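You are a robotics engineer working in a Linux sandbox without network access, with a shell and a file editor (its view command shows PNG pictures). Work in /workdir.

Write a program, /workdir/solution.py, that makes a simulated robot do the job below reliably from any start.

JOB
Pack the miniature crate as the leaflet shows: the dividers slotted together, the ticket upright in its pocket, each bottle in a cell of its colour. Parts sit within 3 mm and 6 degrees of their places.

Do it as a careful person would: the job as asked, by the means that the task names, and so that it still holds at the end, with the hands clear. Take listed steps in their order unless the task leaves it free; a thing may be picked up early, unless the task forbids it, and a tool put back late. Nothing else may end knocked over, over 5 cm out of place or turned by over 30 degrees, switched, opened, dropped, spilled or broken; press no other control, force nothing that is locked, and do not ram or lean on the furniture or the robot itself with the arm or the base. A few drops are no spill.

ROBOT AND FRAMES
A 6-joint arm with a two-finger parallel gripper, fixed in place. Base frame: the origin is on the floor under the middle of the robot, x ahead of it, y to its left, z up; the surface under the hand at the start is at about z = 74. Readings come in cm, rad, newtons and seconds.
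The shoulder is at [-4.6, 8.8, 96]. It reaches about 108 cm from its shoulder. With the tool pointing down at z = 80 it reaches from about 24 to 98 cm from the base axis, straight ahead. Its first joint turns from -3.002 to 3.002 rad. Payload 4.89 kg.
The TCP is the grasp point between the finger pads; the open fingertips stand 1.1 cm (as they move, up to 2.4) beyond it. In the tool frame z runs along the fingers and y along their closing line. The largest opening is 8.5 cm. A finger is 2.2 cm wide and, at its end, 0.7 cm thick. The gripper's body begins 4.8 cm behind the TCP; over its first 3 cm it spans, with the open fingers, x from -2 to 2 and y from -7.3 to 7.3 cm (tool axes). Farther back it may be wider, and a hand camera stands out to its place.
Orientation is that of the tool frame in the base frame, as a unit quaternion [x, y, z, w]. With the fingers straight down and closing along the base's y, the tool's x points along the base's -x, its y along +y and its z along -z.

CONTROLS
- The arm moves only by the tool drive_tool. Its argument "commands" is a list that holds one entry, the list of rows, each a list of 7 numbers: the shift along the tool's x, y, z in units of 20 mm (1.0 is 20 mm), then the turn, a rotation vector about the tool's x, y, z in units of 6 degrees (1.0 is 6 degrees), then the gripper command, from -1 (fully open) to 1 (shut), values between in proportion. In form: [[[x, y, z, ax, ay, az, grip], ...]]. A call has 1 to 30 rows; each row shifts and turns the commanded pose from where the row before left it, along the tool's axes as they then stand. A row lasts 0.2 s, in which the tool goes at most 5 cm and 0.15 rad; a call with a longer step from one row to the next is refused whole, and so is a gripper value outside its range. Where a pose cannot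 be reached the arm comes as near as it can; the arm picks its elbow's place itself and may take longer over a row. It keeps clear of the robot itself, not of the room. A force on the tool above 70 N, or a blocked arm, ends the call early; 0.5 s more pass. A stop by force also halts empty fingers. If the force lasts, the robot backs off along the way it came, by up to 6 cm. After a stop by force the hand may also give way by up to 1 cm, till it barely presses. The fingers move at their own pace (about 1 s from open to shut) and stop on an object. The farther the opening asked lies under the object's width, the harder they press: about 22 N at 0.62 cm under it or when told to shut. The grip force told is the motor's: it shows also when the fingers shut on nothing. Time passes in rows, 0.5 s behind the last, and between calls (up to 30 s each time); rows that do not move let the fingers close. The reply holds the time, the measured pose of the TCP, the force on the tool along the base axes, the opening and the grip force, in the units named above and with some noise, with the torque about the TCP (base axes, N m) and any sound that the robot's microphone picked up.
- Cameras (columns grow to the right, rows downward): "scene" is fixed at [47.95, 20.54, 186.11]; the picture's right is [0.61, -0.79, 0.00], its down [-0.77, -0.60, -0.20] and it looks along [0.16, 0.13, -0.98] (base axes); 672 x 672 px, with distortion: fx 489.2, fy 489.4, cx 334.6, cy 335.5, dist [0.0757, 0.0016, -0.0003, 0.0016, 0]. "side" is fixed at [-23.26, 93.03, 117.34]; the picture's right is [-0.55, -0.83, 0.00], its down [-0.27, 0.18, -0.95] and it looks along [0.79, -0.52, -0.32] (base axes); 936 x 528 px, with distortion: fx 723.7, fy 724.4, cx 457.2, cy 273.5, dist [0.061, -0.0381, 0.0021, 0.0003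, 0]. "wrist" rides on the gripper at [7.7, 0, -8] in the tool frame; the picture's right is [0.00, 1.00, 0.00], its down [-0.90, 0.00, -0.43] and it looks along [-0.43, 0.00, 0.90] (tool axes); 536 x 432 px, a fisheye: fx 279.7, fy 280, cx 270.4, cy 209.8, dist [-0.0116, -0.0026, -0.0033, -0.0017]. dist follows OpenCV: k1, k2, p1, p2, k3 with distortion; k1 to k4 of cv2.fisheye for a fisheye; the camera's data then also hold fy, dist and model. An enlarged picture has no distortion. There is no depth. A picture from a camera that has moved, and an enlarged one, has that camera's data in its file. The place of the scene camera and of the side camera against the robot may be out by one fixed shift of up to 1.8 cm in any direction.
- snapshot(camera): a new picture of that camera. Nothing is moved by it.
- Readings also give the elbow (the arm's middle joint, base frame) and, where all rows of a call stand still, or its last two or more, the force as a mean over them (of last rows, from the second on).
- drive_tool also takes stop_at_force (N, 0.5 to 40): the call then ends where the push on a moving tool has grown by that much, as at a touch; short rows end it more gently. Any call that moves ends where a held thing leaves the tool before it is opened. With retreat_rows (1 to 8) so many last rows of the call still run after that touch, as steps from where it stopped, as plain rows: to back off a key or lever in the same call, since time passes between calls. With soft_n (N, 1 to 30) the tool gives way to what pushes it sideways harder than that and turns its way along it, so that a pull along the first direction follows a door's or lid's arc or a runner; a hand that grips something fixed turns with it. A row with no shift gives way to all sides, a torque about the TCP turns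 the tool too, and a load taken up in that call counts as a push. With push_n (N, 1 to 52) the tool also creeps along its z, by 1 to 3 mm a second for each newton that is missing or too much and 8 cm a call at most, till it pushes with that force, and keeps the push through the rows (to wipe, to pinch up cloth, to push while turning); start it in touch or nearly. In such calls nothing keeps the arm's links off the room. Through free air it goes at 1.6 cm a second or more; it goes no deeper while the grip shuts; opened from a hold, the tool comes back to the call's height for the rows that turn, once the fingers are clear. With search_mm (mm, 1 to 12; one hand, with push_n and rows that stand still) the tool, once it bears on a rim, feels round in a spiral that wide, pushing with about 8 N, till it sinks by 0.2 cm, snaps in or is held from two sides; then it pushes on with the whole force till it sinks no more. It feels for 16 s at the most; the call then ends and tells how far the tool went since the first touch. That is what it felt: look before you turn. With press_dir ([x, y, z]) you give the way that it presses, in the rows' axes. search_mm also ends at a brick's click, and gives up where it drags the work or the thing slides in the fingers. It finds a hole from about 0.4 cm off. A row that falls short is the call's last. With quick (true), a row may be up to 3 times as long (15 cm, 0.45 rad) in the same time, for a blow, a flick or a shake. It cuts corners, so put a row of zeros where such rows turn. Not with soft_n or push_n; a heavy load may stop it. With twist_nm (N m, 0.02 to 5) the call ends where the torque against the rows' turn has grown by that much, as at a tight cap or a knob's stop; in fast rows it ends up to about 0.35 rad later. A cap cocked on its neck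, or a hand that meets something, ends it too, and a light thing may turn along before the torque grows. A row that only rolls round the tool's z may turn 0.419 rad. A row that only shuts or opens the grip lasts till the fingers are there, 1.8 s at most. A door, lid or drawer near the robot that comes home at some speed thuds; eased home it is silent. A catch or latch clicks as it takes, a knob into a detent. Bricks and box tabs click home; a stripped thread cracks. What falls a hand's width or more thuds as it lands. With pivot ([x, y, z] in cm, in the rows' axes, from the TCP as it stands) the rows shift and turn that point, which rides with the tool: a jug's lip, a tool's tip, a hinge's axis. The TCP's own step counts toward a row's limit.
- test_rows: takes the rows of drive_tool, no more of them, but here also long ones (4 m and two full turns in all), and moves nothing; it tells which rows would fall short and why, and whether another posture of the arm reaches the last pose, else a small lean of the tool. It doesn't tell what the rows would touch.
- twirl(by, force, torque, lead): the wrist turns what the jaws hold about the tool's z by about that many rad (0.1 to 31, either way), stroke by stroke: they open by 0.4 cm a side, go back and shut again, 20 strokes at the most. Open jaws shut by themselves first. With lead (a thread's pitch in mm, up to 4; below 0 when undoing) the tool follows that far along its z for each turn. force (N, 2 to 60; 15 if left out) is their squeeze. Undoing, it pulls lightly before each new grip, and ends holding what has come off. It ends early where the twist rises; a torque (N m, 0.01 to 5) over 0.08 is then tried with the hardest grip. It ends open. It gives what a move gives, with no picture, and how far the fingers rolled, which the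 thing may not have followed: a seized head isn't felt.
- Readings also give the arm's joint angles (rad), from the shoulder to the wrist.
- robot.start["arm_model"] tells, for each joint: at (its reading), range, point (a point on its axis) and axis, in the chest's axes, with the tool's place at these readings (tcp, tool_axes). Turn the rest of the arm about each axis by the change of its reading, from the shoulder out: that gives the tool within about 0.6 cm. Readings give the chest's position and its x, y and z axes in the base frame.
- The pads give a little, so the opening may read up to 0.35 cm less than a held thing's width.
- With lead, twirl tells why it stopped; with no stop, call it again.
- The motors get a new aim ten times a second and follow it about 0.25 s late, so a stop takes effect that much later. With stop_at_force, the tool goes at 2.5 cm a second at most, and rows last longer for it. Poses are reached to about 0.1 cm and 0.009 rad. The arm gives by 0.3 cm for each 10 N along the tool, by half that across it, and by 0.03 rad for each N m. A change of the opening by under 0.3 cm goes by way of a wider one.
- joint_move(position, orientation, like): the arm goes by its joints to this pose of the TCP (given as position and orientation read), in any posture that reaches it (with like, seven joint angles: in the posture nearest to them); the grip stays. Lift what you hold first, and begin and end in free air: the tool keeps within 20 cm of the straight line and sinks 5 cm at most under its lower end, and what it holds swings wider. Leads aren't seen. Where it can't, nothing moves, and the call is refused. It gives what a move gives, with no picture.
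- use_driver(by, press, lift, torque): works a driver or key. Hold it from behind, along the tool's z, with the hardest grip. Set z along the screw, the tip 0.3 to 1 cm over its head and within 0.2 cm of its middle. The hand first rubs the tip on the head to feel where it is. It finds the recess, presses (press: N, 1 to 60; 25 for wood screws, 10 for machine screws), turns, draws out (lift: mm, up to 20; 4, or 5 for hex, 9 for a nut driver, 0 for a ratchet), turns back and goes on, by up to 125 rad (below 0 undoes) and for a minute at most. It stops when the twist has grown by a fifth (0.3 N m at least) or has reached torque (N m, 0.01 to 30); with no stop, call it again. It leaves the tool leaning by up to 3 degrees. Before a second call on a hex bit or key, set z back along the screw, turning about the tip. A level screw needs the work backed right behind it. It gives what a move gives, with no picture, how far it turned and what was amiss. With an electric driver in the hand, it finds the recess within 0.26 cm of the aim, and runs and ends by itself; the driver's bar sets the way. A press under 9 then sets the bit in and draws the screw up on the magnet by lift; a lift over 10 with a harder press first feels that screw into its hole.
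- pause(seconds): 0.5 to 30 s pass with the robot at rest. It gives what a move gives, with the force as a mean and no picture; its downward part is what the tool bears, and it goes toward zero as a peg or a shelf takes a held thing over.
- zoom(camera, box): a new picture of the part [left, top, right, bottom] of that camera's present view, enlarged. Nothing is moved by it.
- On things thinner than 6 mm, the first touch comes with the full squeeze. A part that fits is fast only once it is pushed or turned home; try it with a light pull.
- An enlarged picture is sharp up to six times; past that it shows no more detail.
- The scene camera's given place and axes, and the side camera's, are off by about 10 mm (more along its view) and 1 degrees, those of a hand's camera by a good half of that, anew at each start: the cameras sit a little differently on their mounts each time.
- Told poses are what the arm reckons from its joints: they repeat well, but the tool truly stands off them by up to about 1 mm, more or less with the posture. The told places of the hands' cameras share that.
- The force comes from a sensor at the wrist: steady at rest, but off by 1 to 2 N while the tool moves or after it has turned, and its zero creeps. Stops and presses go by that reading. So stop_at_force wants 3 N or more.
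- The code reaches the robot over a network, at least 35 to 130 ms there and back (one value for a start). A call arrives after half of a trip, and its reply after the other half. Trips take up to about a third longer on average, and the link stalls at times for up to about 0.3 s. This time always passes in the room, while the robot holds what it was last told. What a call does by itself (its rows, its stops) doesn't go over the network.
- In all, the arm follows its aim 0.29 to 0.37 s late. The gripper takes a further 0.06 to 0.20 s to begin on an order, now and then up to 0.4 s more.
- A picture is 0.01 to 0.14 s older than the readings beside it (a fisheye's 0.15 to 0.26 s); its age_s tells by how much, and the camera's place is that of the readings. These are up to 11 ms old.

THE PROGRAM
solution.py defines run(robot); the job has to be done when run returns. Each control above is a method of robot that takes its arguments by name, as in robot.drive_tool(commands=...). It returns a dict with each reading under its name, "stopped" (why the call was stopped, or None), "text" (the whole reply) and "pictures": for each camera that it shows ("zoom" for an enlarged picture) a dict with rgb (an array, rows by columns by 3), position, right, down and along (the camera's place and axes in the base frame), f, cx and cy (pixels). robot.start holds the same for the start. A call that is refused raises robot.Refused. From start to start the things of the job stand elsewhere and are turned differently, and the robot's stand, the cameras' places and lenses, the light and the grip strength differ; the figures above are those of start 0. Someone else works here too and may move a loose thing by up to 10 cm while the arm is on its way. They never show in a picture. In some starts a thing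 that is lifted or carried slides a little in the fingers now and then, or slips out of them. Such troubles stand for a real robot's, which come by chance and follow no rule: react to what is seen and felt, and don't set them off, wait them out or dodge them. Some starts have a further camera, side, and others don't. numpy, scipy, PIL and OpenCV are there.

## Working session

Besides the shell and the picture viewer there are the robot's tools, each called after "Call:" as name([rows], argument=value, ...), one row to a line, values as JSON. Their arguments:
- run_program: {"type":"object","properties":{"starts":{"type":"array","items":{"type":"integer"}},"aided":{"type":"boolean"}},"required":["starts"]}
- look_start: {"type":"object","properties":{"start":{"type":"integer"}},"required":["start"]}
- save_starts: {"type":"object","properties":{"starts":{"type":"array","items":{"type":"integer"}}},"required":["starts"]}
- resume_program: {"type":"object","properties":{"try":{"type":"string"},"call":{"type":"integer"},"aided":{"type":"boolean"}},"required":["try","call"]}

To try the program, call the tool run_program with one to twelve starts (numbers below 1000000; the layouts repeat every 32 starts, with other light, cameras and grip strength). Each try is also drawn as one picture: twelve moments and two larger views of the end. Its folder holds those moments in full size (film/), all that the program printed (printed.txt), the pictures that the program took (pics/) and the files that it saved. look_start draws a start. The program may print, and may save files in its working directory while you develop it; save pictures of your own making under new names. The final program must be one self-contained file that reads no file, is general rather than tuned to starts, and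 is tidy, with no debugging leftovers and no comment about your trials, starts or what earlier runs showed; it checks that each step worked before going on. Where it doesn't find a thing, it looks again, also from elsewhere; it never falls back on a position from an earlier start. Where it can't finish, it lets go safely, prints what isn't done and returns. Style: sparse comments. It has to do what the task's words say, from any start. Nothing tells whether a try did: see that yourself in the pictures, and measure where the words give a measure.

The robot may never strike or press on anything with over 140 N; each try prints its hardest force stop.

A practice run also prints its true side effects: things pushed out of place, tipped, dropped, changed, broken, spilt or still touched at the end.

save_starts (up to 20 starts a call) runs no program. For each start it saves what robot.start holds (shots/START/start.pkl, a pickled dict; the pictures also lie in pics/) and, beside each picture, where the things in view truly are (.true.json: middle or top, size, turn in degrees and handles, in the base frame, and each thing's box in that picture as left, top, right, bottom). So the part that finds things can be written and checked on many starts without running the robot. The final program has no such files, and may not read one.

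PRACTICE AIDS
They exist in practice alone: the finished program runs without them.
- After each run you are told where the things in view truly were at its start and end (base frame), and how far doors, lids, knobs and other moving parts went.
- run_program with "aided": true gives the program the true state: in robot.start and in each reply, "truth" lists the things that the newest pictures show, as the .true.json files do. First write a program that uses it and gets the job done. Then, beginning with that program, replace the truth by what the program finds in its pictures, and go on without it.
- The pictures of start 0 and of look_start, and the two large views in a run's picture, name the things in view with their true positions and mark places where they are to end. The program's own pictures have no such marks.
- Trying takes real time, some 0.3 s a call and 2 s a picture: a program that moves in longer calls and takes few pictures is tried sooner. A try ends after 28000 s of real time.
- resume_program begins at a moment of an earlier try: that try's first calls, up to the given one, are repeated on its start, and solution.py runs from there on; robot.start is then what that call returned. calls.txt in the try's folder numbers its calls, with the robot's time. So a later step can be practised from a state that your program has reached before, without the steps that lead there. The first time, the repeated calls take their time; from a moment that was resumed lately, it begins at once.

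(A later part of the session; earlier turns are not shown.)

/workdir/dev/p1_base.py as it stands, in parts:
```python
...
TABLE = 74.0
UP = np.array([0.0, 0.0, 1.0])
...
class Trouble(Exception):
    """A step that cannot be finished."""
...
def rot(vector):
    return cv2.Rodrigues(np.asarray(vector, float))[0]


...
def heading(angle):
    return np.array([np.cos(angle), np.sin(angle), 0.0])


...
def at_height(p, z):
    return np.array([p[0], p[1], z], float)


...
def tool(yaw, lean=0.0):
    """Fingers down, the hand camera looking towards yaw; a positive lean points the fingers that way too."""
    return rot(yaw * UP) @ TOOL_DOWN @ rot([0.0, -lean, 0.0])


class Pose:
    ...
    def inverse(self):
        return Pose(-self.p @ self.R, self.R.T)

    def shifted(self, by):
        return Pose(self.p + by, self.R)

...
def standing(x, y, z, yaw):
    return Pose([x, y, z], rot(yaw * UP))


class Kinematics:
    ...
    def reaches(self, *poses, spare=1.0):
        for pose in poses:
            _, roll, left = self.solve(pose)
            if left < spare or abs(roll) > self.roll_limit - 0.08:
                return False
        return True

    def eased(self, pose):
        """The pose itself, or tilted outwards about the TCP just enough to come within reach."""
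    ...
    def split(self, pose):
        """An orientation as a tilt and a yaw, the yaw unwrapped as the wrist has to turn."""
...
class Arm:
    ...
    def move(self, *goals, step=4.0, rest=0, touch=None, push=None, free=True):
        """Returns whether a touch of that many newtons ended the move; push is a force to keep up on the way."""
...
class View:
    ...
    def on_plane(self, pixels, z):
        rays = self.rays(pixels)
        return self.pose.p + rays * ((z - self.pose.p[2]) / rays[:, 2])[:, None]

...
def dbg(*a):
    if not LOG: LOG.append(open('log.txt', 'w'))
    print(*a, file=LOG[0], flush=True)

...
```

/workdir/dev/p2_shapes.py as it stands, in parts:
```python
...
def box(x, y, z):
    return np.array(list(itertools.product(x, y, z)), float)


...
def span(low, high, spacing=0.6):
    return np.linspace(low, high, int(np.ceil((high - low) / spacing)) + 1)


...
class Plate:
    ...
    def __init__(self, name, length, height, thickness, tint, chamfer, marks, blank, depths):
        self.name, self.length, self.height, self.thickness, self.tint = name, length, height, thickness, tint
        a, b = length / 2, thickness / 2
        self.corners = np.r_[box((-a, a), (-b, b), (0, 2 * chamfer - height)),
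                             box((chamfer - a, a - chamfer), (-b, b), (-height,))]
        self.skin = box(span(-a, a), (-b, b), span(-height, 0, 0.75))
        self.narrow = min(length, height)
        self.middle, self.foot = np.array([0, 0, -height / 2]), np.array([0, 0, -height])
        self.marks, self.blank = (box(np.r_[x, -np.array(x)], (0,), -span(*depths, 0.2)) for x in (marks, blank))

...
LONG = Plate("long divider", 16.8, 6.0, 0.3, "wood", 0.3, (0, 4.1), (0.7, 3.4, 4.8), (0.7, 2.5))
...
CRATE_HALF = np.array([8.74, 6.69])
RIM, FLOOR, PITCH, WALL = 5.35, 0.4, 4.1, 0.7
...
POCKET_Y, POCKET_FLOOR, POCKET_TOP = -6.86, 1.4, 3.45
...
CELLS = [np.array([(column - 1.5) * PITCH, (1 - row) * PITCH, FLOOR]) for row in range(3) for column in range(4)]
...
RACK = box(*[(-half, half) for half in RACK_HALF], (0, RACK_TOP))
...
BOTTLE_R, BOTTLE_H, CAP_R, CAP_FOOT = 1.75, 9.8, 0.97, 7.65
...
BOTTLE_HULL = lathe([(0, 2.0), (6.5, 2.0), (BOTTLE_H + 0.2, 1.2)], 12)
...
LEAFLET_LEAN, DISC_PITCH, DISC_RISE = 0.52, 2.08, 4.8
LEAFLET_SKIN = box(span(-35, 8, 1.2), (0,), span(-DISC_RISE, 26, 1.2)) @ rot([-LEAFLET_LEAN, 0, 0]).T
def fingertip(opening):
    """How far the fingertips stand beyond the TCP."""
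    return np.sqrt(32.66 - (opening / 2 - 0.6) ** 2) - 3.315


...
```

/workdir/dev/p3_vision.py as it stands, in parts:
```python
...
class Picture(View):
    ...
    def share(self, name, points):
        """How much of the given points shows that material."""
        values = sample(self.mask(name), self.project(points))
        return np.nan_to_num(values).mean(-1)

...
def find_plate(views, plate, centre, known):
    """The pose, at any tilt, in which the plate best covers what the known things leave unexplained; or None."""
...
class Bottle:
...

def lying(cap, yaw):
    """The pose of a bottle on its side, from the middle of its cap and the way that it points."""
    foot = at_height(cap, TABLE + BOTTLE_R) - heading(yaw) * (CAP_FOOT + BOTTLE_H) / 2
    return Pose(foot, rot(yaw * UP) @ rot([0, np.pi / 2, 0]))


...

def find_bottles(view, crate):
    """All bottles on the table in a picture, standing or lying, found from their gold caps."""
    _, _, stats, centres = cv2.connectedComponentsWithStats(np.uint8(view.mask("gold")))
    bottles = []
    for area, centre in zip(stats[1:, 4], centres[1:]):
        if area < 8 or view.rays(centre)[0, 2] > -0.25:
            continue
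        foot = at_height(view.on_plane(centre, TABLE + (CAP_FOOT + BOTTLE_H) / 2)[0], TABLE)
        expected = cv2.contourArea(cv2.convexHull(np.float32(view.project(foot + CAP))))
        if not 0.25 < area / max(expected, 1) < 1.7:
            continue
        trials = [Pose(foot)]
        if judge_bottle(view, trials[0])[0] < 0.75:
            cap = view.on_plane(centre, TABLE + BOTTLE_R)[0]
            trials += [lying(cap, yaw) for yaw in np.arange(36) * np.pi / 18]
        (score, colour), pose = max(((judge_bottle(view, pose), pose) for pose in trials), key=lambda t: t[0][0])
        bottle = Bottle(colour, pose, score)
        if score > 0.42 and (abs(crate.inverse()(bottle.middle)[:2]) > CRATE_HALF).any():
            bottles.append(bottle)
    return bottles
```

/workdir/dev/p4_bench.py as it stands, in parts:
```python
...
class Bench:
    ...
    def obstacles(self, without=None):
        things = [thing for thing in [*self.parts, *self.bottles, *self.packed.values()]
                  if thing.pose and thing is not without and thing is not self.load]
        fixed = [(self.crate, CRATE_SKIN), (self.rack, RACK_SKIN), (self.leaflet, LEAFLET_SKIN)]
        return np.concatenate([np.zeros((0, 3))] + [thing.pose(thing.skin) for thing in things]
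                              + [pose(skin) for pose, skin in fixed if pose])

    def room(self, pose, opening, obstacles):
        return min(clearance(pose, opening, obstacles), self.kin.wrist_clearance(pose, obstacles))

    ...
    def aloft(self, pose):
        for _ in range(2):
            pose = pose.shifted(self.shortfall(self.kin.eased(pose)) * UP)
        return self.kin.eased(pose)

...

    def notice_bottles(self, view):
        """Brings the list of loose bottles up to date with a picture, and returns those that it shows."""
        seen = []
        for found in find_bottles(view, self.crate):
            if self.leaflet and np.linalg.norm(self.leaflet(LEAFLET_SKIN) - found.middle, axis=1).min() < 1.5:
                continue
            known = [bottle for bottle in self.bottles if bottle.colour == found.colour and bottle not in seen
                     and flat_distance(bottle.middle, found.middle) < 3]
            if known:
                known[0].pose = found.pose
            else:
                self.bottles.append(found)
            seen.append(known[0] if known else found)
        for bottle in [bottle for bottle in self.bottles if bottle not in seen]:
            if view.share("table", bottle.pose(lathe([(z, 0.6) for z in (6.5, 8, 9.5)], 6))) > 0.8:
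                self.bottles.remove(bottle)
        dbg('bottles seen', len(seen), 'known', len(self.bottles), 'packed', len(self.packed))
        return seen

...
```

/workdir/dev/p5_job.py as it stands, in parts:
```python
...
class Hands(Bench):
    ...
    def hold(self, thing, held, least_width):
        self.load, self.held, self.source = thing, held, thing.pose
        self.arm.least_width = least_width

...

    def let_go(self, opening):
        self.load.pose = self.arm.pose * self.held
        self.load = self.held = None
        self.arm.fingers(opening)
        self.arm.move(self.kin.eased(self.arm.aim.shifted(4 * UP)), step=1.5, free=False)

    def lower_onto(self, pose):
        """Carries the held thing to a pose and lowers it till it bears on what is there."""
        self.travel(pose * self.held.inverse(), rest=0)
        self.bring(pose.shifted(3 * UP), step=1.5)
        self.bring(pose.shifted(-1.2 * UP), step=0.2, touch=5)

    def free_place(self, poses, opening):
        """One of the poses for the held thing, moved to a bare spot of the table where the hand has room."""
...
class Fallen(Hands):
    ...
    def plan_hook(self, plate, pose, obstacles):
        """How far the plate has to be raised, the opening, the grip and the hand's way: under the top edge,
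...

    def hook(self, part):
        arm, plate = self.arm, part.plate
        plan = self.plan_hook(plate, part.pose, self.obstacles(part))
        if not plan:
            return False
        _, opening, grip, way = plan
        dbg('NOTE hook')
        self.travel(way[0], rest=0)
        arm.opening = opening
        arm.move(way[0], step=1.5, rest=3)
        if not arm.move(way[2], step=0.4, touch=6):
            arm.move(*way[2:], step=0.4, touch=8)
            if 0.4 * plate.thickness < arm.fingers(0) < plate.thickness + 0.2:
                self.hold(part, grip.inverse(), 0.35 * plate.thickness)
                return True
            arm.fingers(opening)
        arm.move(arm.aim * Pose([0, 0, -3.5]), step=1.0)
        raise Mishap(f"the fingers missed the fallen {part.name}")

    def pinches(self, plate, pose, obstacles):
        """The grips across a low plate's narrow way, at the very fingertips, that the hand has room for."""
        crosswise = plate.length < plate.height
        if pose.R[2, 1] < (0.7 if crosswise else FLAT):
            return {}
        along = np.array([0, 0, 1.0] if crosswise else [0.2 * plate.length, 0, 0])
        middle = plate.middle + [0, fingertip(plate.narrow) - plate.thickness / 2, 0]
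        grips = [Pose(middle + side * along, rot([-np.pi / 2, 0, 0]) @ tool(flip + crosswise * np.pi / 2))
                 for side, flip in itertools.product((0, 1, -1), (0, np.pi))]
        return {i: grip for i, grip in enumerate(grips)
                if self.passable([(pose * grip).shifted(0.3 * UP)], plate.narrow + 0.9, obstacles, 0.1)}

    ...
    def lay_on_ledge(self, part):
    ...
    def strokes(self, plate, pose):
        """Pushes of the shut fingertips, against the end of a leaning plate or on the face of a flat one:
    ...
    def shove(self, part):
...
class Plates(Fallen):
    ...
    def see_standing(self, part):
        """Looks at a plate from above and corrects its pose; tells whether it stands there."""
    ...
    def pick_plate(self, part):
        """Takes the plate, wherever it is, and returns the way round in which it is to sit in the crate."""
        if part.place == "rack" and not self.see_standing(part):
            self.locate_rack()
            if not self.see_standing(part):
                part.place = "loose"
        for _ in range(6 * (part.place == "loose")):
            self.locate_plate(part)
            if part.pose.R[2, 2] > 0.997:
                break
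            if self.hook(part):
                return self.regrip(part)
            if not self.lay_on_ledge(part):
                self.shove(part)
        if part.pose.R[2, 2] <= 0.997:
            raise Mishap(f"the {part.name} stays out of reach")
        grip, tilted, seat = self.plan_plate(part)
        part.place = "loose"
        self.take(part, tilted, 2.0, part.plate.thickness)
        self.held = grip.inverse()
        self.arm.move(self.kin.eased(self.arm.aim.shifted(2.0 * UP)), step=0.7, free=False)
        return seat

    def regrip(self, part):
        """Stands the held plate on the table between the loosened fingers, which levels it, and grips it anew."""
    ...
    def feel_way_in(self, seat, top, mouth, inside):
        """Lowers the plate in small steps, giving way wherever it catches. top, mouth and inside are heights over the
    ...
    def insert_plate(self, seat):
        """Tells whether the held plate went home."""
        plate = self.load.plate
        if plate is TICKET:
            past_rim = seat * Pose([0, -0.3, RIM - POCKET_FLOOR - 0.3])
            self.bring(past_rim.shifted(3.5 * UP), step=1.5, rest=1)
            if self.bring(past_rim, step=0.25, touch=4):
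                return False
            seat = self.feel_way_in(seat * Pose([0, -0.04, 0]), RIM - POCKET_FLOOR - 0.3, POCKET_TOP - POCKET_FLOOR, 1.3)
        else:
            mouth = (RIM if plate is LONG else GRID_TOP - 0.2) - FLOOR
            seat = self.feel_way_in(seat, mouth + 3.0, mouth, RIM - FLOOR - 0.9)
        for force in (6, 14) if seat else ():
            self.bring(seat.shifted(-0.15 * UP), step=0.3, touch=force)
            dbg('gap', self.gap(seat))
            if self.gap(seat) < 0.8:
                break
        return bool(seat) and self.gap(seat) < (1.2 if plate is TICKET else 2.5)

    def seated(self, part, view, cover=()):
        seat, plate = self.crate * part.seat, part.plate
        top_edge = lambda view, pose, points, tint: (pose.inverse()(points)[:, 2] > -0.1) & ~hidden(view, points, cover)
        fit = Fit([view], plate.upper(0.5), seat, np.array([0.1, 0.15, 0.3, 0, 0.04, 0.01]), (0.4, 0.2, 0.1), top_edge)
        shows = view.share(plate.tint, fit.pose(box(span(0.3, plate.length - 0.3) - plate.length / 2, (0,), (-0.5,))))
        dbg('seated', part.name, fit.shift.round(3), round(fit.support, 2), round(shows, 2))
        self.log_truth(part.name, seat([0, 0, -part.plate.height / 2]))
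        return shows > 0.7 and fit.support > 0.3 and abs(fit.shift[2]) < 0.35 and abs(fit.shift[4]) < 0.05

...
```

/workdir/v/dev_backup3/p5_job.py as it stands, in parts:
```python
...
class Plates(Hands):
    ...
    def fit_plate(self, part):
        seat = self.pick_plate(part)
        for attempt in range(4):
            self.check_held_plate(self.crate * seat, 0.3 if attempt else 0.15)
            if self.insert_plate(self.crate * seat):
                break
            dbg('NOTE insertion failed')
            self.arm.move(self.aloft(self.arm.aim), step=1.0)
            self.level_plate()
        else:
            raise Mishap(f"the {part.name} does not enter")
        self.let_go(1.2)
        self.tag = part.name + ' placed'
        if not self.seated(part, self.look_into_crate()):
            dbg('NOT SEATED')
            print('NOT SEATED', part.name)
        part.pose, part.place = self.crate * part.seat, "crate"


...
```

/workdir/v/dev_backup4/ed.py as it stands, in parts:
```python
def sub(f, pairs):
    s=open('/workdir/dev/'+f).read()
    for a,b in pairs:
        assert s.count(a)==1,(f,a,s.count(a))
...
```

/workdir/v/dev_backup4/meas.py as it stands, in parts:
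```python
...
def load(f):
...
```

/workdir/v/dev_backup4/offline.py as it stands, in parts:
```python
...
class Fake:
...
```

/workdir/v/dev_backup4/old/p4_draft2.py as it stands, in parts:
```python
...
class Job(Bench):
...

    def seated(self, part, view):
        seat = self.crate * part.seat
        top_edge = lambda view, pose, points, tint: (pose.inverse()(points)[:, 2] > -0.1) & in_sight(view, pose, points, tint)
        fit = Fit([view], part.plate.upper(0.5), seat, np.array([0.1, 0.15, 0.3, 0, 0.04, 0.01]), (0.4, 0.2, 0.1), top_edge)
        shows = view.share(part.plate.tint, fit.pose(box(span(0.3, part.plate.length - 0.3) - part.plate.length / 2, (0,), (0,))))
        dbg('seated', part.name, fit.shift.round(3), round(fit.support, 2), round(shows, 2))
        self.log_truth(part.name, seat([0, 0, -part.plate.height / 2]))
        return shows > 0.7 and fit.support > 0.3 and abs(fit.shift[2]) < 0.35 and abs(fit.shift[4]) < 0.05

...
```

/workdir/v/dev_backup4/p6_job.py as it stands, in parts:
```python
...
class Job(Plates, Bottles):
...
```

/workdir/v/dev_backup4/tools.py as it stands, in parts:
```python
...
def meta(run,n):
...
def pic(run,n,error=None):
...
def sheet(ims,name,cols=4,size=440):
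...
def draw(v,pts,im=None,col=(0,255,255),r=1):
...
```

```bash
cd /workdir/runs; grep -n "^NOTE\|^MISHAP\|^ways\|^held\|truth batch" 020_start3/log.txt | sed -n '/NOTE found/,$p' | cut -c1-150 | head -40; tail -22 020_start13/log.txt | cut -c1-200 | grep -v "^move\|^route"
```

```text
382:NOTE found ticket [ 0.2 -6.7  2.3] slope -0.0 roll -0.0
383:    truth batch ticket [28.3, 61.5, 76.3] off [-0.05 -0.01 -0.03] yaw -17.0 tilt 90
408:NOTE pinch; ledge [21.9 -5.1  6.5] [-7.4  0.   6.5]
418:MISHAP it slipped out of the fingers call 209
437:ways ['-0.05 0.96', '0.05 -0.24']
438:NOTE found ticket [22.3 -3.8  6.3] slope 3.0 roll -0.31
439:    truth batch ticket [50.3, 58.3, 80.3] off [-0.13 -0.04 -0.02] yaw 35.0 tilt 87
442:NOTE hook
456:NOTE regrip 0.84
464:held ticket [-0.004 -0.035 -0.009 -0.002  0.     0.003] 1.0
465:    truth batch ticket [51.8, 50.0, 90.2] off [-0.04 -0.01  0.1 ] yaw -45.0 tilt 0
469:MISHAP the ticket does not enter call 236
476:NOTE regrip -0.05
484:held ticket [-0.026 -0.041 -0.015 -0.002  0.     0.003] 1.0
485:    truth batch ticket [51.8, 49.8, 90.2] off [-0.05 -0.06  0.04] yaw -45.0 tilt 0
489:MISHAP the ticket does not enter call 248
496:NOTE regrip -0.05
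504:held ticket [-0.073 -0.072  0.008 -0.007  0.    -0.005] 1.0
505:    truth batch ticket [51.9, 49.9, 90.2] off [-0.04 -0.02  0.06] yaw -45.0 tilt 0
509:MISHAP the ticket does not enter call 260
516:NOTE regrip -0.06
524:held ticket [ 0.192 -0.04   0.015 -0.003 -0.     0.005] 1.0
525:    truth batch ticket [51.7, 49.9, 90.0] off [ 0.03 -0.13 -0.18] yaw -45.0 tilt 3
529:MISHAP the ticket does not enter call 272
536:NOTE regrip 0.28
544:held ticket [ 0.035 -0.083  0.024 -0.007 -0.    -0.002] 1.0
545:    truth batch ticket [51.8, 49.9, 90.2] off [-0.08 -0.03  0.02] yaw -45.0 tilt 0
549:MISHAP the ticket does not enter call 284
556:NOTE regrip -0.01
564:held ticket [ 0.148 -0.047  0.014 -0.007 -0.    -0.005] 1.0
565:    truth batch ticket [51.9, 49.8, 89.9] off [ 0.08 -0.14 -0.16] yaw -45.0 tilt 2
569:MISHAP the ticket does not enter call 296
576:NOTE regrip 0.27
584:held ticket [-0.017 -0.027 -0.022 -0.003  0.     0.002] 1.0
585:    truth batch ticket [51.9, 49.8, 90.1] off [ 0.    0.02 -0.  ] yaw -45.0 tilt 0
589:MISHAP the ticket does not enter call 308
596:NOTE regrip -0.02
604:held ticket [ 0.021 -0.066  0.012 -0.006 -0.    -0.004] 1.0
605:    truth batch ticket [51.9, 49.8, 90.2] off [ 0.01 -0.09  0.03] yaw -45.0 tilt 0
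609:MISHAP the ticket does not enter call 320
rack refit [-0.1   0.04  0.    0.    0.    0.  ] 0.39
find_plate 37.3 [48.31, 80.37, 75.94, 2.32, -0.07, 1.93] [ 0.04  0.03  0.03  0.09 -0.    0.  ] 0.9 320
ways ['-0.43 0.34', '0.43 1.00']
NOTE found long divider [-0.1 12.4  2. ] slope -26.0 roll 0.07
    truth long divider [48.3, 80.5, 76.0] off [-0.02  0.08  0.04] yaw -47.0 tilt 115
rack refit [-0.   -0.01  0.    0.    0.    0.  ] 0.7
Traceback (most recent call last):
  File "solution.py", line 1823, in run
    job.insist(job.fit_plate, part)
    ~~~~~~~~~~^^^^^^^^^^^^^^^^^^^^^
  File "solution.py", line 1733, in insist
    return step(*things)
  File "solution.py", line 1577, in fit_plate
    seat = self.regrip(part) if self.load else self.pick_plate(part)
                                               ~~~~~~~~~~~~~~~^^^^^^
  File "solution.py", line 1454, in pick_plate
    self.shove(part)
    ~~~~~~~~~~^^^^^^
  File "solution.py", line 1384, in shove
    raise Trouble(f"the fallen {part.name} cannot be taken")
<run_path>.Trouble: the fallen long divider cannot be taken
```

```bash
cd /workdir/runs; sed -n '408,419p;610,640p' 020_start3/log.txt | cut -c1-220; cat ../dev/offline.py; grep "pic " 020_start13/log.txt | tail -4
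```

```text
NOTE pinch; ledge [21.9 -5.1  6.5] [-7.4  0.   6.5]
route 0 3.0
move [28.35 61.52 86.41] miss [-0.02  0.04  0.05] [-0.001 -0.005  0.002] F [  4.1   1.4  -1.8 -23.   68.   -1. ] w 8.48 0.1 t 338.1   
move [28.35 61.52 79.39] miss [0.05 0.01 0.  ] [0.003 0.003 0.002] F [  4.    1.9  -1.8 -31.   66.    1. ] w 6.46 0.1 t 340.9   
move [28.35 61.52 77.59] miss [ 0.05 -0.01  0.42] [0.002 0.002 0.   ] F [ 0.2 -0.1  1.4  9.   8.   0. ] w 6.53 0.1 t 344.2 stopped in row 13: the force on the tool changed by as much as was ask 6 
move [28.35 61.52 78.16] miss [ 0.04 -0.   -0.06] [-0.002 -0.001  0.002] F [ 0.4 -0.2  0.4  4.   6.  -2. ] w 6.46 0.0 t 345.4   
fingers 4.8999999999999995 -> 5.57 20.8 F [-0.6  0.1  2.2 18.  20.  -1. ] t 347.4   HELD batch ticket [-0.07  0.05  1.95] tilt 90 z [76.2, 76.4]
move [28.35 61.52 79.16] miss [ 0.04 -0.01 -0.01] [-0.005 -0.003  0.   ] F [ 0.6 -0.4 -0.8  6.   8.  -2. ] w 5.57 20.4 t 348.7    HELD batch ticket [-0.08  0.02  1.95] tilt 90 z [77.1, 77.3]
route 0 3.0
move [49.68 57.27 88.82] miss [-0.02 -0.02  0.03] [ 0.004 -0.003 -0.001] F [ -3.4  -1.3   0.7  18.  -53.   -2. ] w 4.93 0.0 t 353.2 stopped in row 17: the held thing left the tool; the commanded pose is  
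MISHAP it slipped out of the fingers call 209
route 0 3.0
move [49.14 48.32 93.67] miss [-0.04  0.02 -0.02] [ 0.002 -0.    -0.002] F [-0.2 -0.2 -0.6  2.  -5.   1. ] w 0.16 20.5 t 610.3    HELD batch ticket [1.58 0.03 3.55] tilt 0 z [86.8, 93.4]
  pic 62 scene ticket check call 322
route 0 3.0
move [30.   49.81 93.67] miss [-0.04 -0.02 -0.03] [-0.006 -0.     0.003] F [-0.2 -0.1 -0.2  2.  -4.   1. ] w 0.16 20.2 t 613.1    HELD batch ticket [ 1.54 -0.04  3.54] tilt 1 z [86.8, 93.4]
move [30.   49.81 83.87] miss [-0.03  0.01 -0.01] [ 0.004  0.    -0.005] F [-0.3 -0.1  0.7  0.  -6.   1. ] w 0.16 20.7 t 615.6    HELD batch ticket [1.63 0.04 3.56] tilt 0 z [77.0, 83.6]
move [30.   49.81 79.67] miss [ 0.04 -0.03  1.18] [ 0.002  0.002 -0.003] F [ 0.  -0.2 -0.2  1.  -5.  -1. ] w 0.16 20.3 t 619.7 stopped in row 17: the force on the tool changed by as much as was ask 5  HELD batch ticket [
NOTE regrip -0.02
plan ticket [1.55 0.   0.27] lean 0.0 tilt [0. 0. 0.]
fingers 0.65 -> 0.61 0.1 F [-0.3  0.1 -0.5 -3.   2.   0. ] t 621.4  
move [29.98 49.88 80.87] miss [-0.   -0.01 -0.03] [-0.004  0.002  0.001] F [-0.1 -0.4 -0.6  9.   2.  -1. ] w 0.61 0.1 t 622.7   
fingers 0 -> 0.16 20.5 F [-0.  -0.4 -0.6  5.   0.   0. ] t 624.1   HELD batch ticket [ 1.61 -0.04  3.54] tilt 0 z [74.0, 80.6]
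route 0 3.0
move [50.71 50.91 93.67] miss [-20.73  -1.09  -1.02] [-0.001  0.003 -0.782] F [-0.3  0.1 -0.8  1.  -5.   0. ] w 0.0 21.0 t 626.2 stopped in row 8: the held thing left the tool; the commanded pose is    HELD round red min
MISHAP it slipped out of the fingers call 329
Traceback (most recent call last):
  File "solution.py", line 1823, in run
    job.insist(job.fit_plate, part)
    ~~~~~~~~~~^^^^^^^^^^^^^^^^^^^^^
  File "solution.py", line 1741, in insist
    raise Trouble("too many attempts went wrong")
<run_path>.Trouble: too many attempts went wrong

from tools import *
for f in ('p4_bench','p5_job','p6_job'): exec(open(f'/workdir/dev/{f}.py').read())
QUIET=[True]
def dbg(*a):
    LAST.append(a)
    if not QUIET[0]: print(*a)
LAST=[]
class Fake:
    def __init__(s,start): s.start=start
RUNS={0:13,1:13,2:13,4:13,7:13,8:13,9:13,10:13,3:12,5:12,6:12}
def job_at(s,k):
    job=Job(Fake(pickle.load(open(f'/workdir/shots/{s}/start.pkl','rb'))))
    m=[m for n,m in metas((RUNS[s],s)) if m['tag'].endswith('hover')][0]
    job.crate=job.front=Pose(*m['crate']); job.leaflet=Pose(*m['leaflet'])
    job.bottles=[Bottle(c,Pose(*p)) for c,p in m['bottles']]
    job.set_rack(Pose(*m['rack']))
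    for part in job.parts[:k]: part.pose,part.place=job.crate*part.seat,'crate'
    job.parts[k].place='loose'
    return job
def fallen(job,part,case):
    y=part.slot.p[1]; pl=part.plate; h=pl.height
    def at(footy,footz,sign,slope):
        R=rot([0,0,0 if sign<0 else np.pi])@rot([np.pi/2-slope,0,0])
        return job.rack*Pose([0,footy,footz],R)*Pose([0,0,h])
    if case=='flat+':
        if y+h/2<11.3: return at(y,2.2+pl.thickness/2,1,0)
        return at(11.3,2.35,1,-np.arcsin(2.2/h))
    if case=='lean':
        if pl is TICKET: return at(-11.3,2.3,-1,-np.arcsin(2.2/h))
        return at(y,2.1,-1,np.radians(47))
    if case=='table':
        return at(15 if pl is LONG else -15,pl.thickness/2,1 if pl is LONG else -1,0)
  pic 13 wrist long divider hover call 22
  pic 14 wrist fallen call 31
  pic 15 wrist fallen call 33
  pic 16 wrist fallen call 35
```

```bash
cd /workdir/dev; cat >> offline.py <<'E'
def job_from(run,s,n):
    job=Job(Fake(pickle.load(open(f'/workdir/shots/{s%32}/start.pkl','rb')))); m=meta((run,s),n)
    P=lambda p: None if p is None else Pose(*p)
    job.crate,job.rack,job.leaflet=P(m['crate']),P(m['rack']),P(m['leaflet']); job.front=job.crate
    for part,(place,pose) in zip(job.parts,m['parts']): part.place,part.pose=place,P(pose)
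    job.bottles=[Bottle(c,P(p)) for c,p in m['bottles']]
    job.packed={k:Bottle(c,Pose(job.crate(CELLS[k]))) for k,c in m['packed'].items()}
    return job
E
cat > t14.py <<'E'
from offline import *
job=job_from(20,13,16); part=job.parts[0]
views=[pic((20,13),n) for n in (14,15,16)]
known=[b.pose(BOTTLE_HULL) for b in job.bottles]+[job.rack(RACK)]+[o.pose(o.plate.corners) for o in job.parts[1:]]
pose=find_plate(views,LONG,part.pose(LONG.middle),known)
sheet([draw(v,pose(LONG.skin)) for v in views],'a',3,500)
obs=job.obstacles(part); plate=LONG
print('leaflet in rack', job.rack.inverse()(job.leaflet(box((-35,8),(0,),(-DISC_RISE,))@rot([-LEAFLET_LEAN,0,0]).T)).round(1), 'foot', job.rack.inverse()(job.kin.foot).round(1))
higher = obs[obs[:, 2] > pose(plate.corners)[:, 2].min() + 0.4]
gap = lambda there: cdist(there(plate.skin[::2]), higher).min()
print(gap(pose), job.rack.inverse()(pose(plate.corners[[0,2,4,6]])).round(1))
for spot,stroke,end in job.strokes(plate,pose):
    shares=span(0,1,2/np.linalg.norm(stroke))
    print(job.rack.inverse()(spot).round(1), (stroke@job.rack.R).round(1), [round(gap(pose.shifted(s*stroke)),1) for s in shares])
    for yaw in pose.yaw+np.array([1,-1,0,2])*np.pi/2:
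        tips=[spot+s*stroke for s in shares]
        R=max((job.kin.eased(Pose(tip+3*UP,tool(yaw))).R for tip in tips),key=lambda R:R[2,2])
        way=[Pose(tip-fingertip(0)*R[:,2],R) for tip in tips]
        print('    ',round(R[2,2],2),job.kin.reaches(*way),[round(job.room(w.shifted(0.8*UP),0,obs),1) for w in way])
E
python3 t14.py | tail -30
```

```text
[ 9.8 14.7  0.9] [-4.8 -0.7  0. ] [np.float64(0.1), np.float64(0.1), np.float64(0.2), np.float64(0.2)]
     -1.0 False [np.float64(-0.8), np.float64(-0.8), np.float64(-0.9), np.float64(-1.0)]
     -1.0 True [np.float64(1.7), np.float64(1.7), np.float64(1.2), np.float64(1.0)]
     -1.0 True [np.float64(0.8), np.float64(0.7), np.float64(0.7), np.float64(0.6)]
     -1.0 True [np.float64(0.8), np.float64(0.7), np.float64(0.7), np.float64(0.6)]
[-10.5  11.7   0.9] [4.8 0.7 0. ] [np.float64(0.1), np.float64(0.2), np.float64(0.3), np.float64(0.3)]
     -0.98 True [np.float64(1.4), np.float64(1.4), np.float64(0.7), np.float64(-0.1)]
     -0.98 True [np.float64(1.4), np.float64(1.4), np.float64(0.7), np.float64(-0.1)]
     -0.98 True [np.float64(1.0), np.float64(0.9), np.float64(0.9), np.float64(-0.0)]
     -0.98 True [np.float64(1.0), np.float64(0.9), np.float64(0.9), np.float64(-0.0)]
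[ 9.8 14.7  0.9] [-5.9 -0.9  0. ] [np.float64(0.1), np.float64(0.3), np.float64(0.1), np.float64(0.1)]
     -1.0 False [np.float64(-0.8), np.float64(-0.8), np.float64(-0.9), np.float64(-1.0)]
     -1.0 True [np.float64(1.7), np.float64(1.7), np.float64(1.1), np.float64(0.8)]
     -1.0 True [np.float64(0.8), np.float64(0.7), np.float64(0.6), np.float64(0.6)]
     -1.0 True [np.float64(0.8), np.float64(0.7), np.float64(0.6), np.float64(0.6)]
[-10.5  11.7   0.9] [5.9 0.9 0. ] [np.float64(0.1), np.float64(0.2), np.float64(0.3), np.float64(0.4)]
     -0.98 True [np.float64(1.4), np.float64(1.4), np.float64(0.1), np.float64(-0.2)]
     -0.98 True [np.float64(1.4), np.float64(1.4), np.float64(0.1), np.float64(-0.2)]
     -0.98 True [np.float64(1.0), np.float64(0.9), np.float64(0.3), np.float64(0.0)]
     -0.98 True [np.float64(1.0), np.float64(0.9), np.float64(0.3), np.float64(0.0)]
[ 9.8 14.7  0.9] [-16.4  -2.4   0. ] [np.float64(0.1), np.float64(0.2), np.float64(0.2), np.float64(0.2), np.float64(0.2), np.float64(0.1), np.float64(0.2), np.float64(0.3), np.float64(1.1), np.float64(2.3)]
     -0.99 False [np.float64(0.3), np.float64(0.2), np.float64(0.2), np.float64(0.1), np.float64(0.0), np.float64(-0.1), np.float64(-0.1), np.float64(-0.2), np.float64(-0.2), np.float64(0.1)]
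     -0.99 True [np.float64(0.9), np.float64(1.5), np.float64(1.1), np.float64(0.8), np.float64(0.6), np.float64(0.4), np.float64(0.2), np.float64(-0.0), np.float64(-0.2), np.float64(0.1)]
     -0.99 True [np.float64(0.9), np.float64(1.4), np.float64(0.9), np.float64(0.7), np.float64(0.4), np.float64(0.2), np.float64(0.1), np.float64(0.1), np.float64(0.1), np.float64(0.2)]
     -0.99 True [np.float64(0.9), np.float64(1.4), np.float64(0.9), np.float64(0.7), np.float64(0.4), np.float64(0.2), np.float64(0.1), np.float64(0.1), np.float64(0.1), np.float64(0.2)]
[-10.5  11.7   0.9] [16.4  2.4  0. ] [np.float64(0.1), np.float64(0.1), np.float64(0.2), np.float64(0.4), np.float64(0.5), np.float64(0.6), np.float64(0.7), np.float64(0.8), np.float64(0.2), np.float64(0.3)]
     -0.98 False [np.float64(1.4), np.float64(1.4), np.float64(0.3), np.float64(-0.1), np.float64(-0.1), np.float64(0.1), np.float64(0.3), np.float64(0.5), np.float64(0.7), np.float64(0.8)]
     -0.98 True [np.float64(1.4), np.float64(1.4), np.float64(0.3), np.float64(-0.1), np.float64(-0.1), np.float64(0.1), np.float64(0.3), np.float64(0.5), np.float64(0.8), np.float64(1.0)]
     -0.98 True [np.float64(1.0), np.float64(0.9), np.float64(0.5), np.float64(0.0), np.float64(-0.0), np.float64(0.0), np.float64(0.1), np.float64(0.3), np.float64(0.6), np.float64(0.8)]
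     -0.98 True [np.float64(1.0), np.float64(0.9), np.float64(0.5), np.float64(0.0), np.float64(-0.0), np.float64(0.0), np.float64(0.1), np.float64(0.3), np.float64(0.6), np.float64(0.8)]
```

View /workdir/v/a.png

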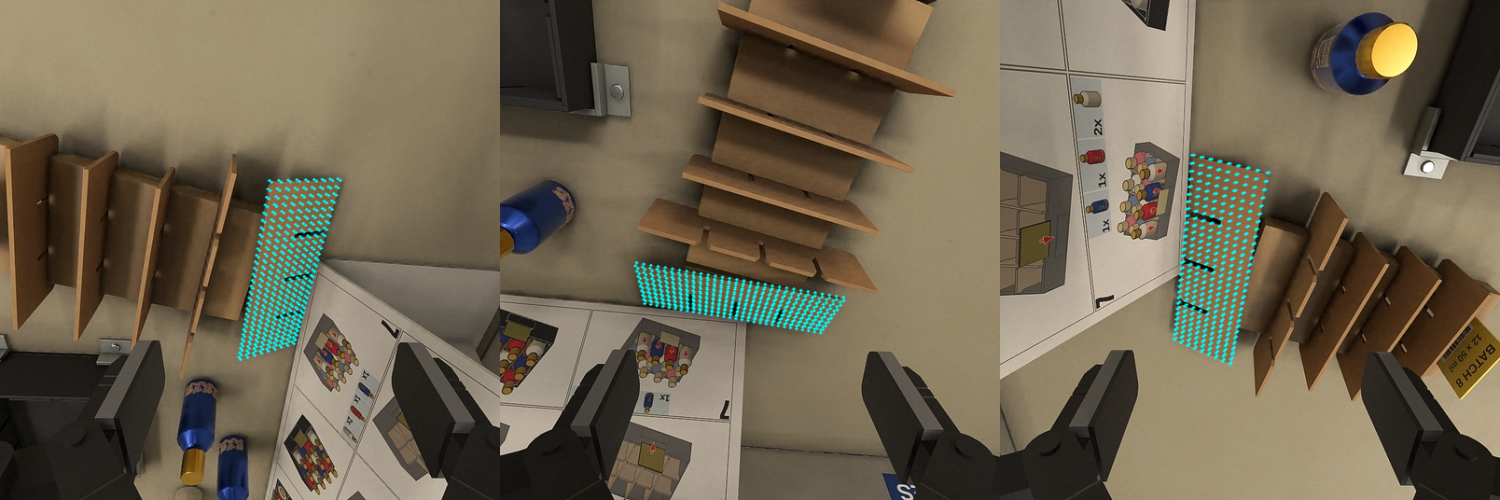

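```bash
cd /workdir/dev; cat > slips.py <<'E'
import glob,re,sys
lo=int(sys.argv[1]) if len(sys.argv)>1 else 0
for f in sorted(glob.glob('/workdir/runs/*/log.txt')):
    if int(f.split('/')[3][:3])<lo: continue
    L=open(f).read().split('\n'); grips=0; out=[]
    last=None
    for i,l in enumerate(L):
        m=re.match(r'fingers (0|4\.8\S*|5\.3\S*) -> (\S+) .* t (\S+)',l)
        if m and float(m[2])>0.1: last=(float(m[3]),float(m[2]),i); grips+=1
        if l.startswith('MISHAP it slipped') and last:
            mv=[x for x in L[last[2]:i] if x.startswith('move')]
            x=mv[-1]; t=float(re.search(r' t (\S+)',x)[1]); row=re.search(r'in row (\d+)',x)
            v=[list(map(float,q.split())) for q in re.findall(r'\[([^\]]*)\]',x)[:2]]
            out.append('grip#%d w%.1f +%.1fs move%d row%s z%.1f togo%.0f'%(grips,last[1],t-last[0],len(mv),row and row[1],v[0][2]+v[1][2],(v[1][0]**2+v[1][1]**2)**.5))
    print(f.split('/')[3],grips,'|',' ; '.join(out))
E
python3 slips.py 8
```

```text
009_start3 0 | 
010_start4 4 | 
010_start6 10 | grip#9 w1.9 +2.4s move1 row9 z95.5 togo16
011_start3 5 | 
011_start4 5 | 
011_start5 3 | 
011_start6 6 | 
011_start7 19 | 
011_start8 24 | grip#20 w1.9 +2.2s move1 row8 z95.0 togo38
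012_start3 20 | grip#6 w0.2 +3.8s move2 row8 z93.4 togo27 ; grip#19 w1.9 +2.5s move1 row11 z96.9 togo38
012_start5 3 | grip#3 w0.3 +4.3s move2 row10 z92.1 togo28
012_start6 5 | grip#5 w0.3 +4.4s move2 row11 z92.2 togo17
013_start0 6 | 
013_start1 6 | 
013_start10 6 | 
013_start2 6 | 
013_start4 6 | 
013_start7 6 | 
013_start8 7 | 
013_start9 6 | 
014_start0 1 | 
014_start1 1 | 
014_start2 3 | 
014_start4 4 | 
014_start7 2 | 
014_start9 6 | 
015_start0 3 | 
015_start5 5 | 
015_start7 5 | 
016_start1 3 | 
016_start2 4 | 
016_start3 10 | 
016_start4 7 | 
016_start9 12 | 
017_start3 0 | 
018_start3 1 | 
019_start3 4 | 
020_start1 3 | 
020_start13 1 | 
020_start3 17 | grip#7 w5.6 +5.8s move2 row17 z88.8 togo0 ; grip#17 w0.2 +2.1s move1 row8 z92.7 togo21
020_start9 18 | 
```

```bash
cd /workdir/dev; python3 - <<'E'
from ed import *
sub('p2_shapes.py',[
("        self.marks, self.blank =","        self.upturned = Pose(self.foot, rot([0, np.pi, 0]))\n        self.marks, self.blank ="),
])
sub('p5_job.py',[
("""    def let_go(self, opening):
""","""    def let_go(self, opening, way=UP):
"""),
("self.arm.aim.shifted(4 * UP)), step=1.5, free=False)","self.arm.aim.shifted(4 * way)), step=1.5, free=False)"),
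("""    def hook(self, part):
        arm, plate = self.arm, part.plate
        plan = self.plan_hook(plate, part.pose, self.obstacles(part))
""","""    def hook(self, part, edge):
        \"\"\"Takes the plate by its top edge or its foot, given as a pose in the plate's frame; False if there is no room.\"\"\"
        arm, plate = self.arm, part.plate
        plan = self.plan_hook(plate, part.pose * edge, self.obstacles(part))
"""),
("self.hold(part, grip.inverse(), 0.35 * plate.thickness)\n                return True","self.hold(part, (edge * grip).inverse(), 0.35 * plate.thickness)\n                return True"),
("""    def pinches(self""","""    def lay_down(self):
        \"\"\"Lays the held plate on a free spot of the table, as flat as the grip allows.\"\"\"
        slope = 0.8 * (self.held.R[2, 2] > 0.5)
        self.arm.move(self.aloft(self.arm.aim), step=1.5)
        opening = self.arm.width + 0.9
        yaws = self.crate.yaw + np.arange(12) * np.pi / 6
        place = self.free_place([standing(0, 0, 0.15, yaw) * Pose(np.zeros(3), rot([np.pi / 2 + slope, 0, 0])) for yaw in yaws], opening)
        if not place:
            raise Trouble("there is no free place on the table")
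        dbg('NOTE lay down')
        self.lower_onto(place)
        self.let_go(opening, -self.arm.aim.R[:, 2])

    def pinches(self"""),
("""            if self.hook(part):
                return self.regrip(part)
            if not self.lay_on_ledge(part):
                self.shove(part)
""","""            if self.hook(part, Pose(np.zeros(3))):
                return self.regrip(part)
            if self.lay_on_ledge(part):
                continue
            if self.hook(part, part.plate.upturned):
                self.lay_down()
            else:
                self.shove(part)
"""),
("""        if part.place == "rack" and not self.see_standing(part):
""","""        if self.load and self.held.R[2, 2] < -0.5:
            return self.regrip(part)
        if self.load:
            self.lay_down()
        if part.place == "rack" and not self.see_standing(part):
"""),
("for _ in range(6 * (part.place == \"loose\")):","for _ in range(8 * (part.place == \"loose\")):"),
("        seat = self.regrip(part) if self.load else self.pick_plate(part)\n","        seat = self.pick_plate(part)\n"),
("""            past_rim = seat * Pose([0, -0.3, RIM - POCKET_FLOOR - 0.3])
""","""            outward, below_rim = -self.crate.R[:, 1], RIM - POCKET_FLOOR - 0.3
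            past_rim = seat.shifted(0.3 * outward + below_rim * UP)
"""),
("seat = self.feel_way_in(seat * Pose([0, -0.04, 0]), RIM - POCKET_FLOOR - 0.3, POCKET_TOP","seat = self.feel_way_in(seat.shifted(0.04 * outward), below_rim, POCKET_TOP"),
("""    def seated(self, part, view, cover=()):
        seat, plate = self.crate * part.seat, part.plate
""","""    def seated(self, part, view):
        seat, plate = self.crate * part.seat, part.plate
        cover = [bottle.pose(BOTTLE_HULL) for bottle in self.packed.values()]
"""),
("""        shows = view.share(plate.tint, fit.pose(box(span(0.3, plate.length - 0.3) - plate.length / 2, (0,), (-0.5,))))
""","""        strip = fit.pose(box(span(0.3, plate.length - 0.3) - plate.length / 2, (0,), (-0.5,)))
        shows = view.share(plate.tint, strip)
"""),
])
sub('p3_vision.py',[
("""def lying(cap, yaw):
    \"\"\"The pose of a bottle on its side, from the middle of its cap and the way that it points.\"\"\"
    foot = at_height(cap, TABLE + BOTTLE_R) - heading(yaw) * (CAP_FOOT + BOTTLE_H) / 2
    return Pose(foot, rot(yaw * UP) @ rot([0, np.pi / 2, 0]))
""","""def lying(cap, yaw):
    \"\"\"The pose of a bottle on its side, from the middle of its cap and the way that it points.\"\"\"
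    return Pose(cap - heading(yaw) * (CAP_FOOT + BOTTLE_H) / 2, rot(yaw * UP) @ rot([0, np.pi / 2, 0]))
"""),
("""def find_bottles(view, crate):
    \"\"\"All bottles on the table in a picture, standing or lying, found from their gold caps.\"\"\"
""","""def find_bottles(view, floor):
    \"\"\"All bottles in a picture that stand or lie at that height, found from their gold caps.\"\"\"
"""),
("view.on_plane(centre, TABLE + (CAP_FOOT + BOTTLE_H) / 2)[0], TABLE)","view.on_plane(centre, floor + (CAP_FOOT + BOTTLE_H) / 2)[0], floor)"),
("cap = view.on_plane(centre, TABLE + BOTTLE_R)[0]","cap = view.on_plane(centre, floor + BOTTLE_R)[0]"),
("""        bottle = Bottle(colour, pose, score)
        if score > 0.42 and (abs(crate.inverse()(bottle.middle)[:2]) > CRATE_HALF).any():
            bottles.append(bottle)
""","""        if score > 0.42:
            bottles.append(Bottle(colour, pose, score))
"""),
])
sub('p4_bench.py',[
("""        for found in find_bottles(view, self.crate):
            if self.leaflet and np.linalg.norm(self.leaflet(LEAFLET_SKIN) - found.middle, axis=1).min() < 1.5:
""","""        for found in find_bottles(view, TABLE):
            if self.over_crate(found.middle) or cdist(self.leaflet(LEAFLET_SKIN), [found.middle]).min() < 1.5:
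"""),
("""    def notice_bottles(self, view):""","""    def over_crate(self, point, margin=0.0):
        return (abs(self.crate.inverse()(point)[:2]) < CRATE_HALF + margin).all()

    def notice_bottles(self, view):"""),
])
E
grep -n "lying(" p*.py
```

```text
p3_vision.py:397:def lying(cap, yaw):
p3_vision.py:432:            trials += [lying(cap, yaw) for yaw in np.arange(36) * np.pi / 18]
p6_job.py:84:        place = place or self.free_place([lying(np.zeros(3), yaw).shifted(-TABLE * UP) for yaw in yaws], 5.2) or self.source
```

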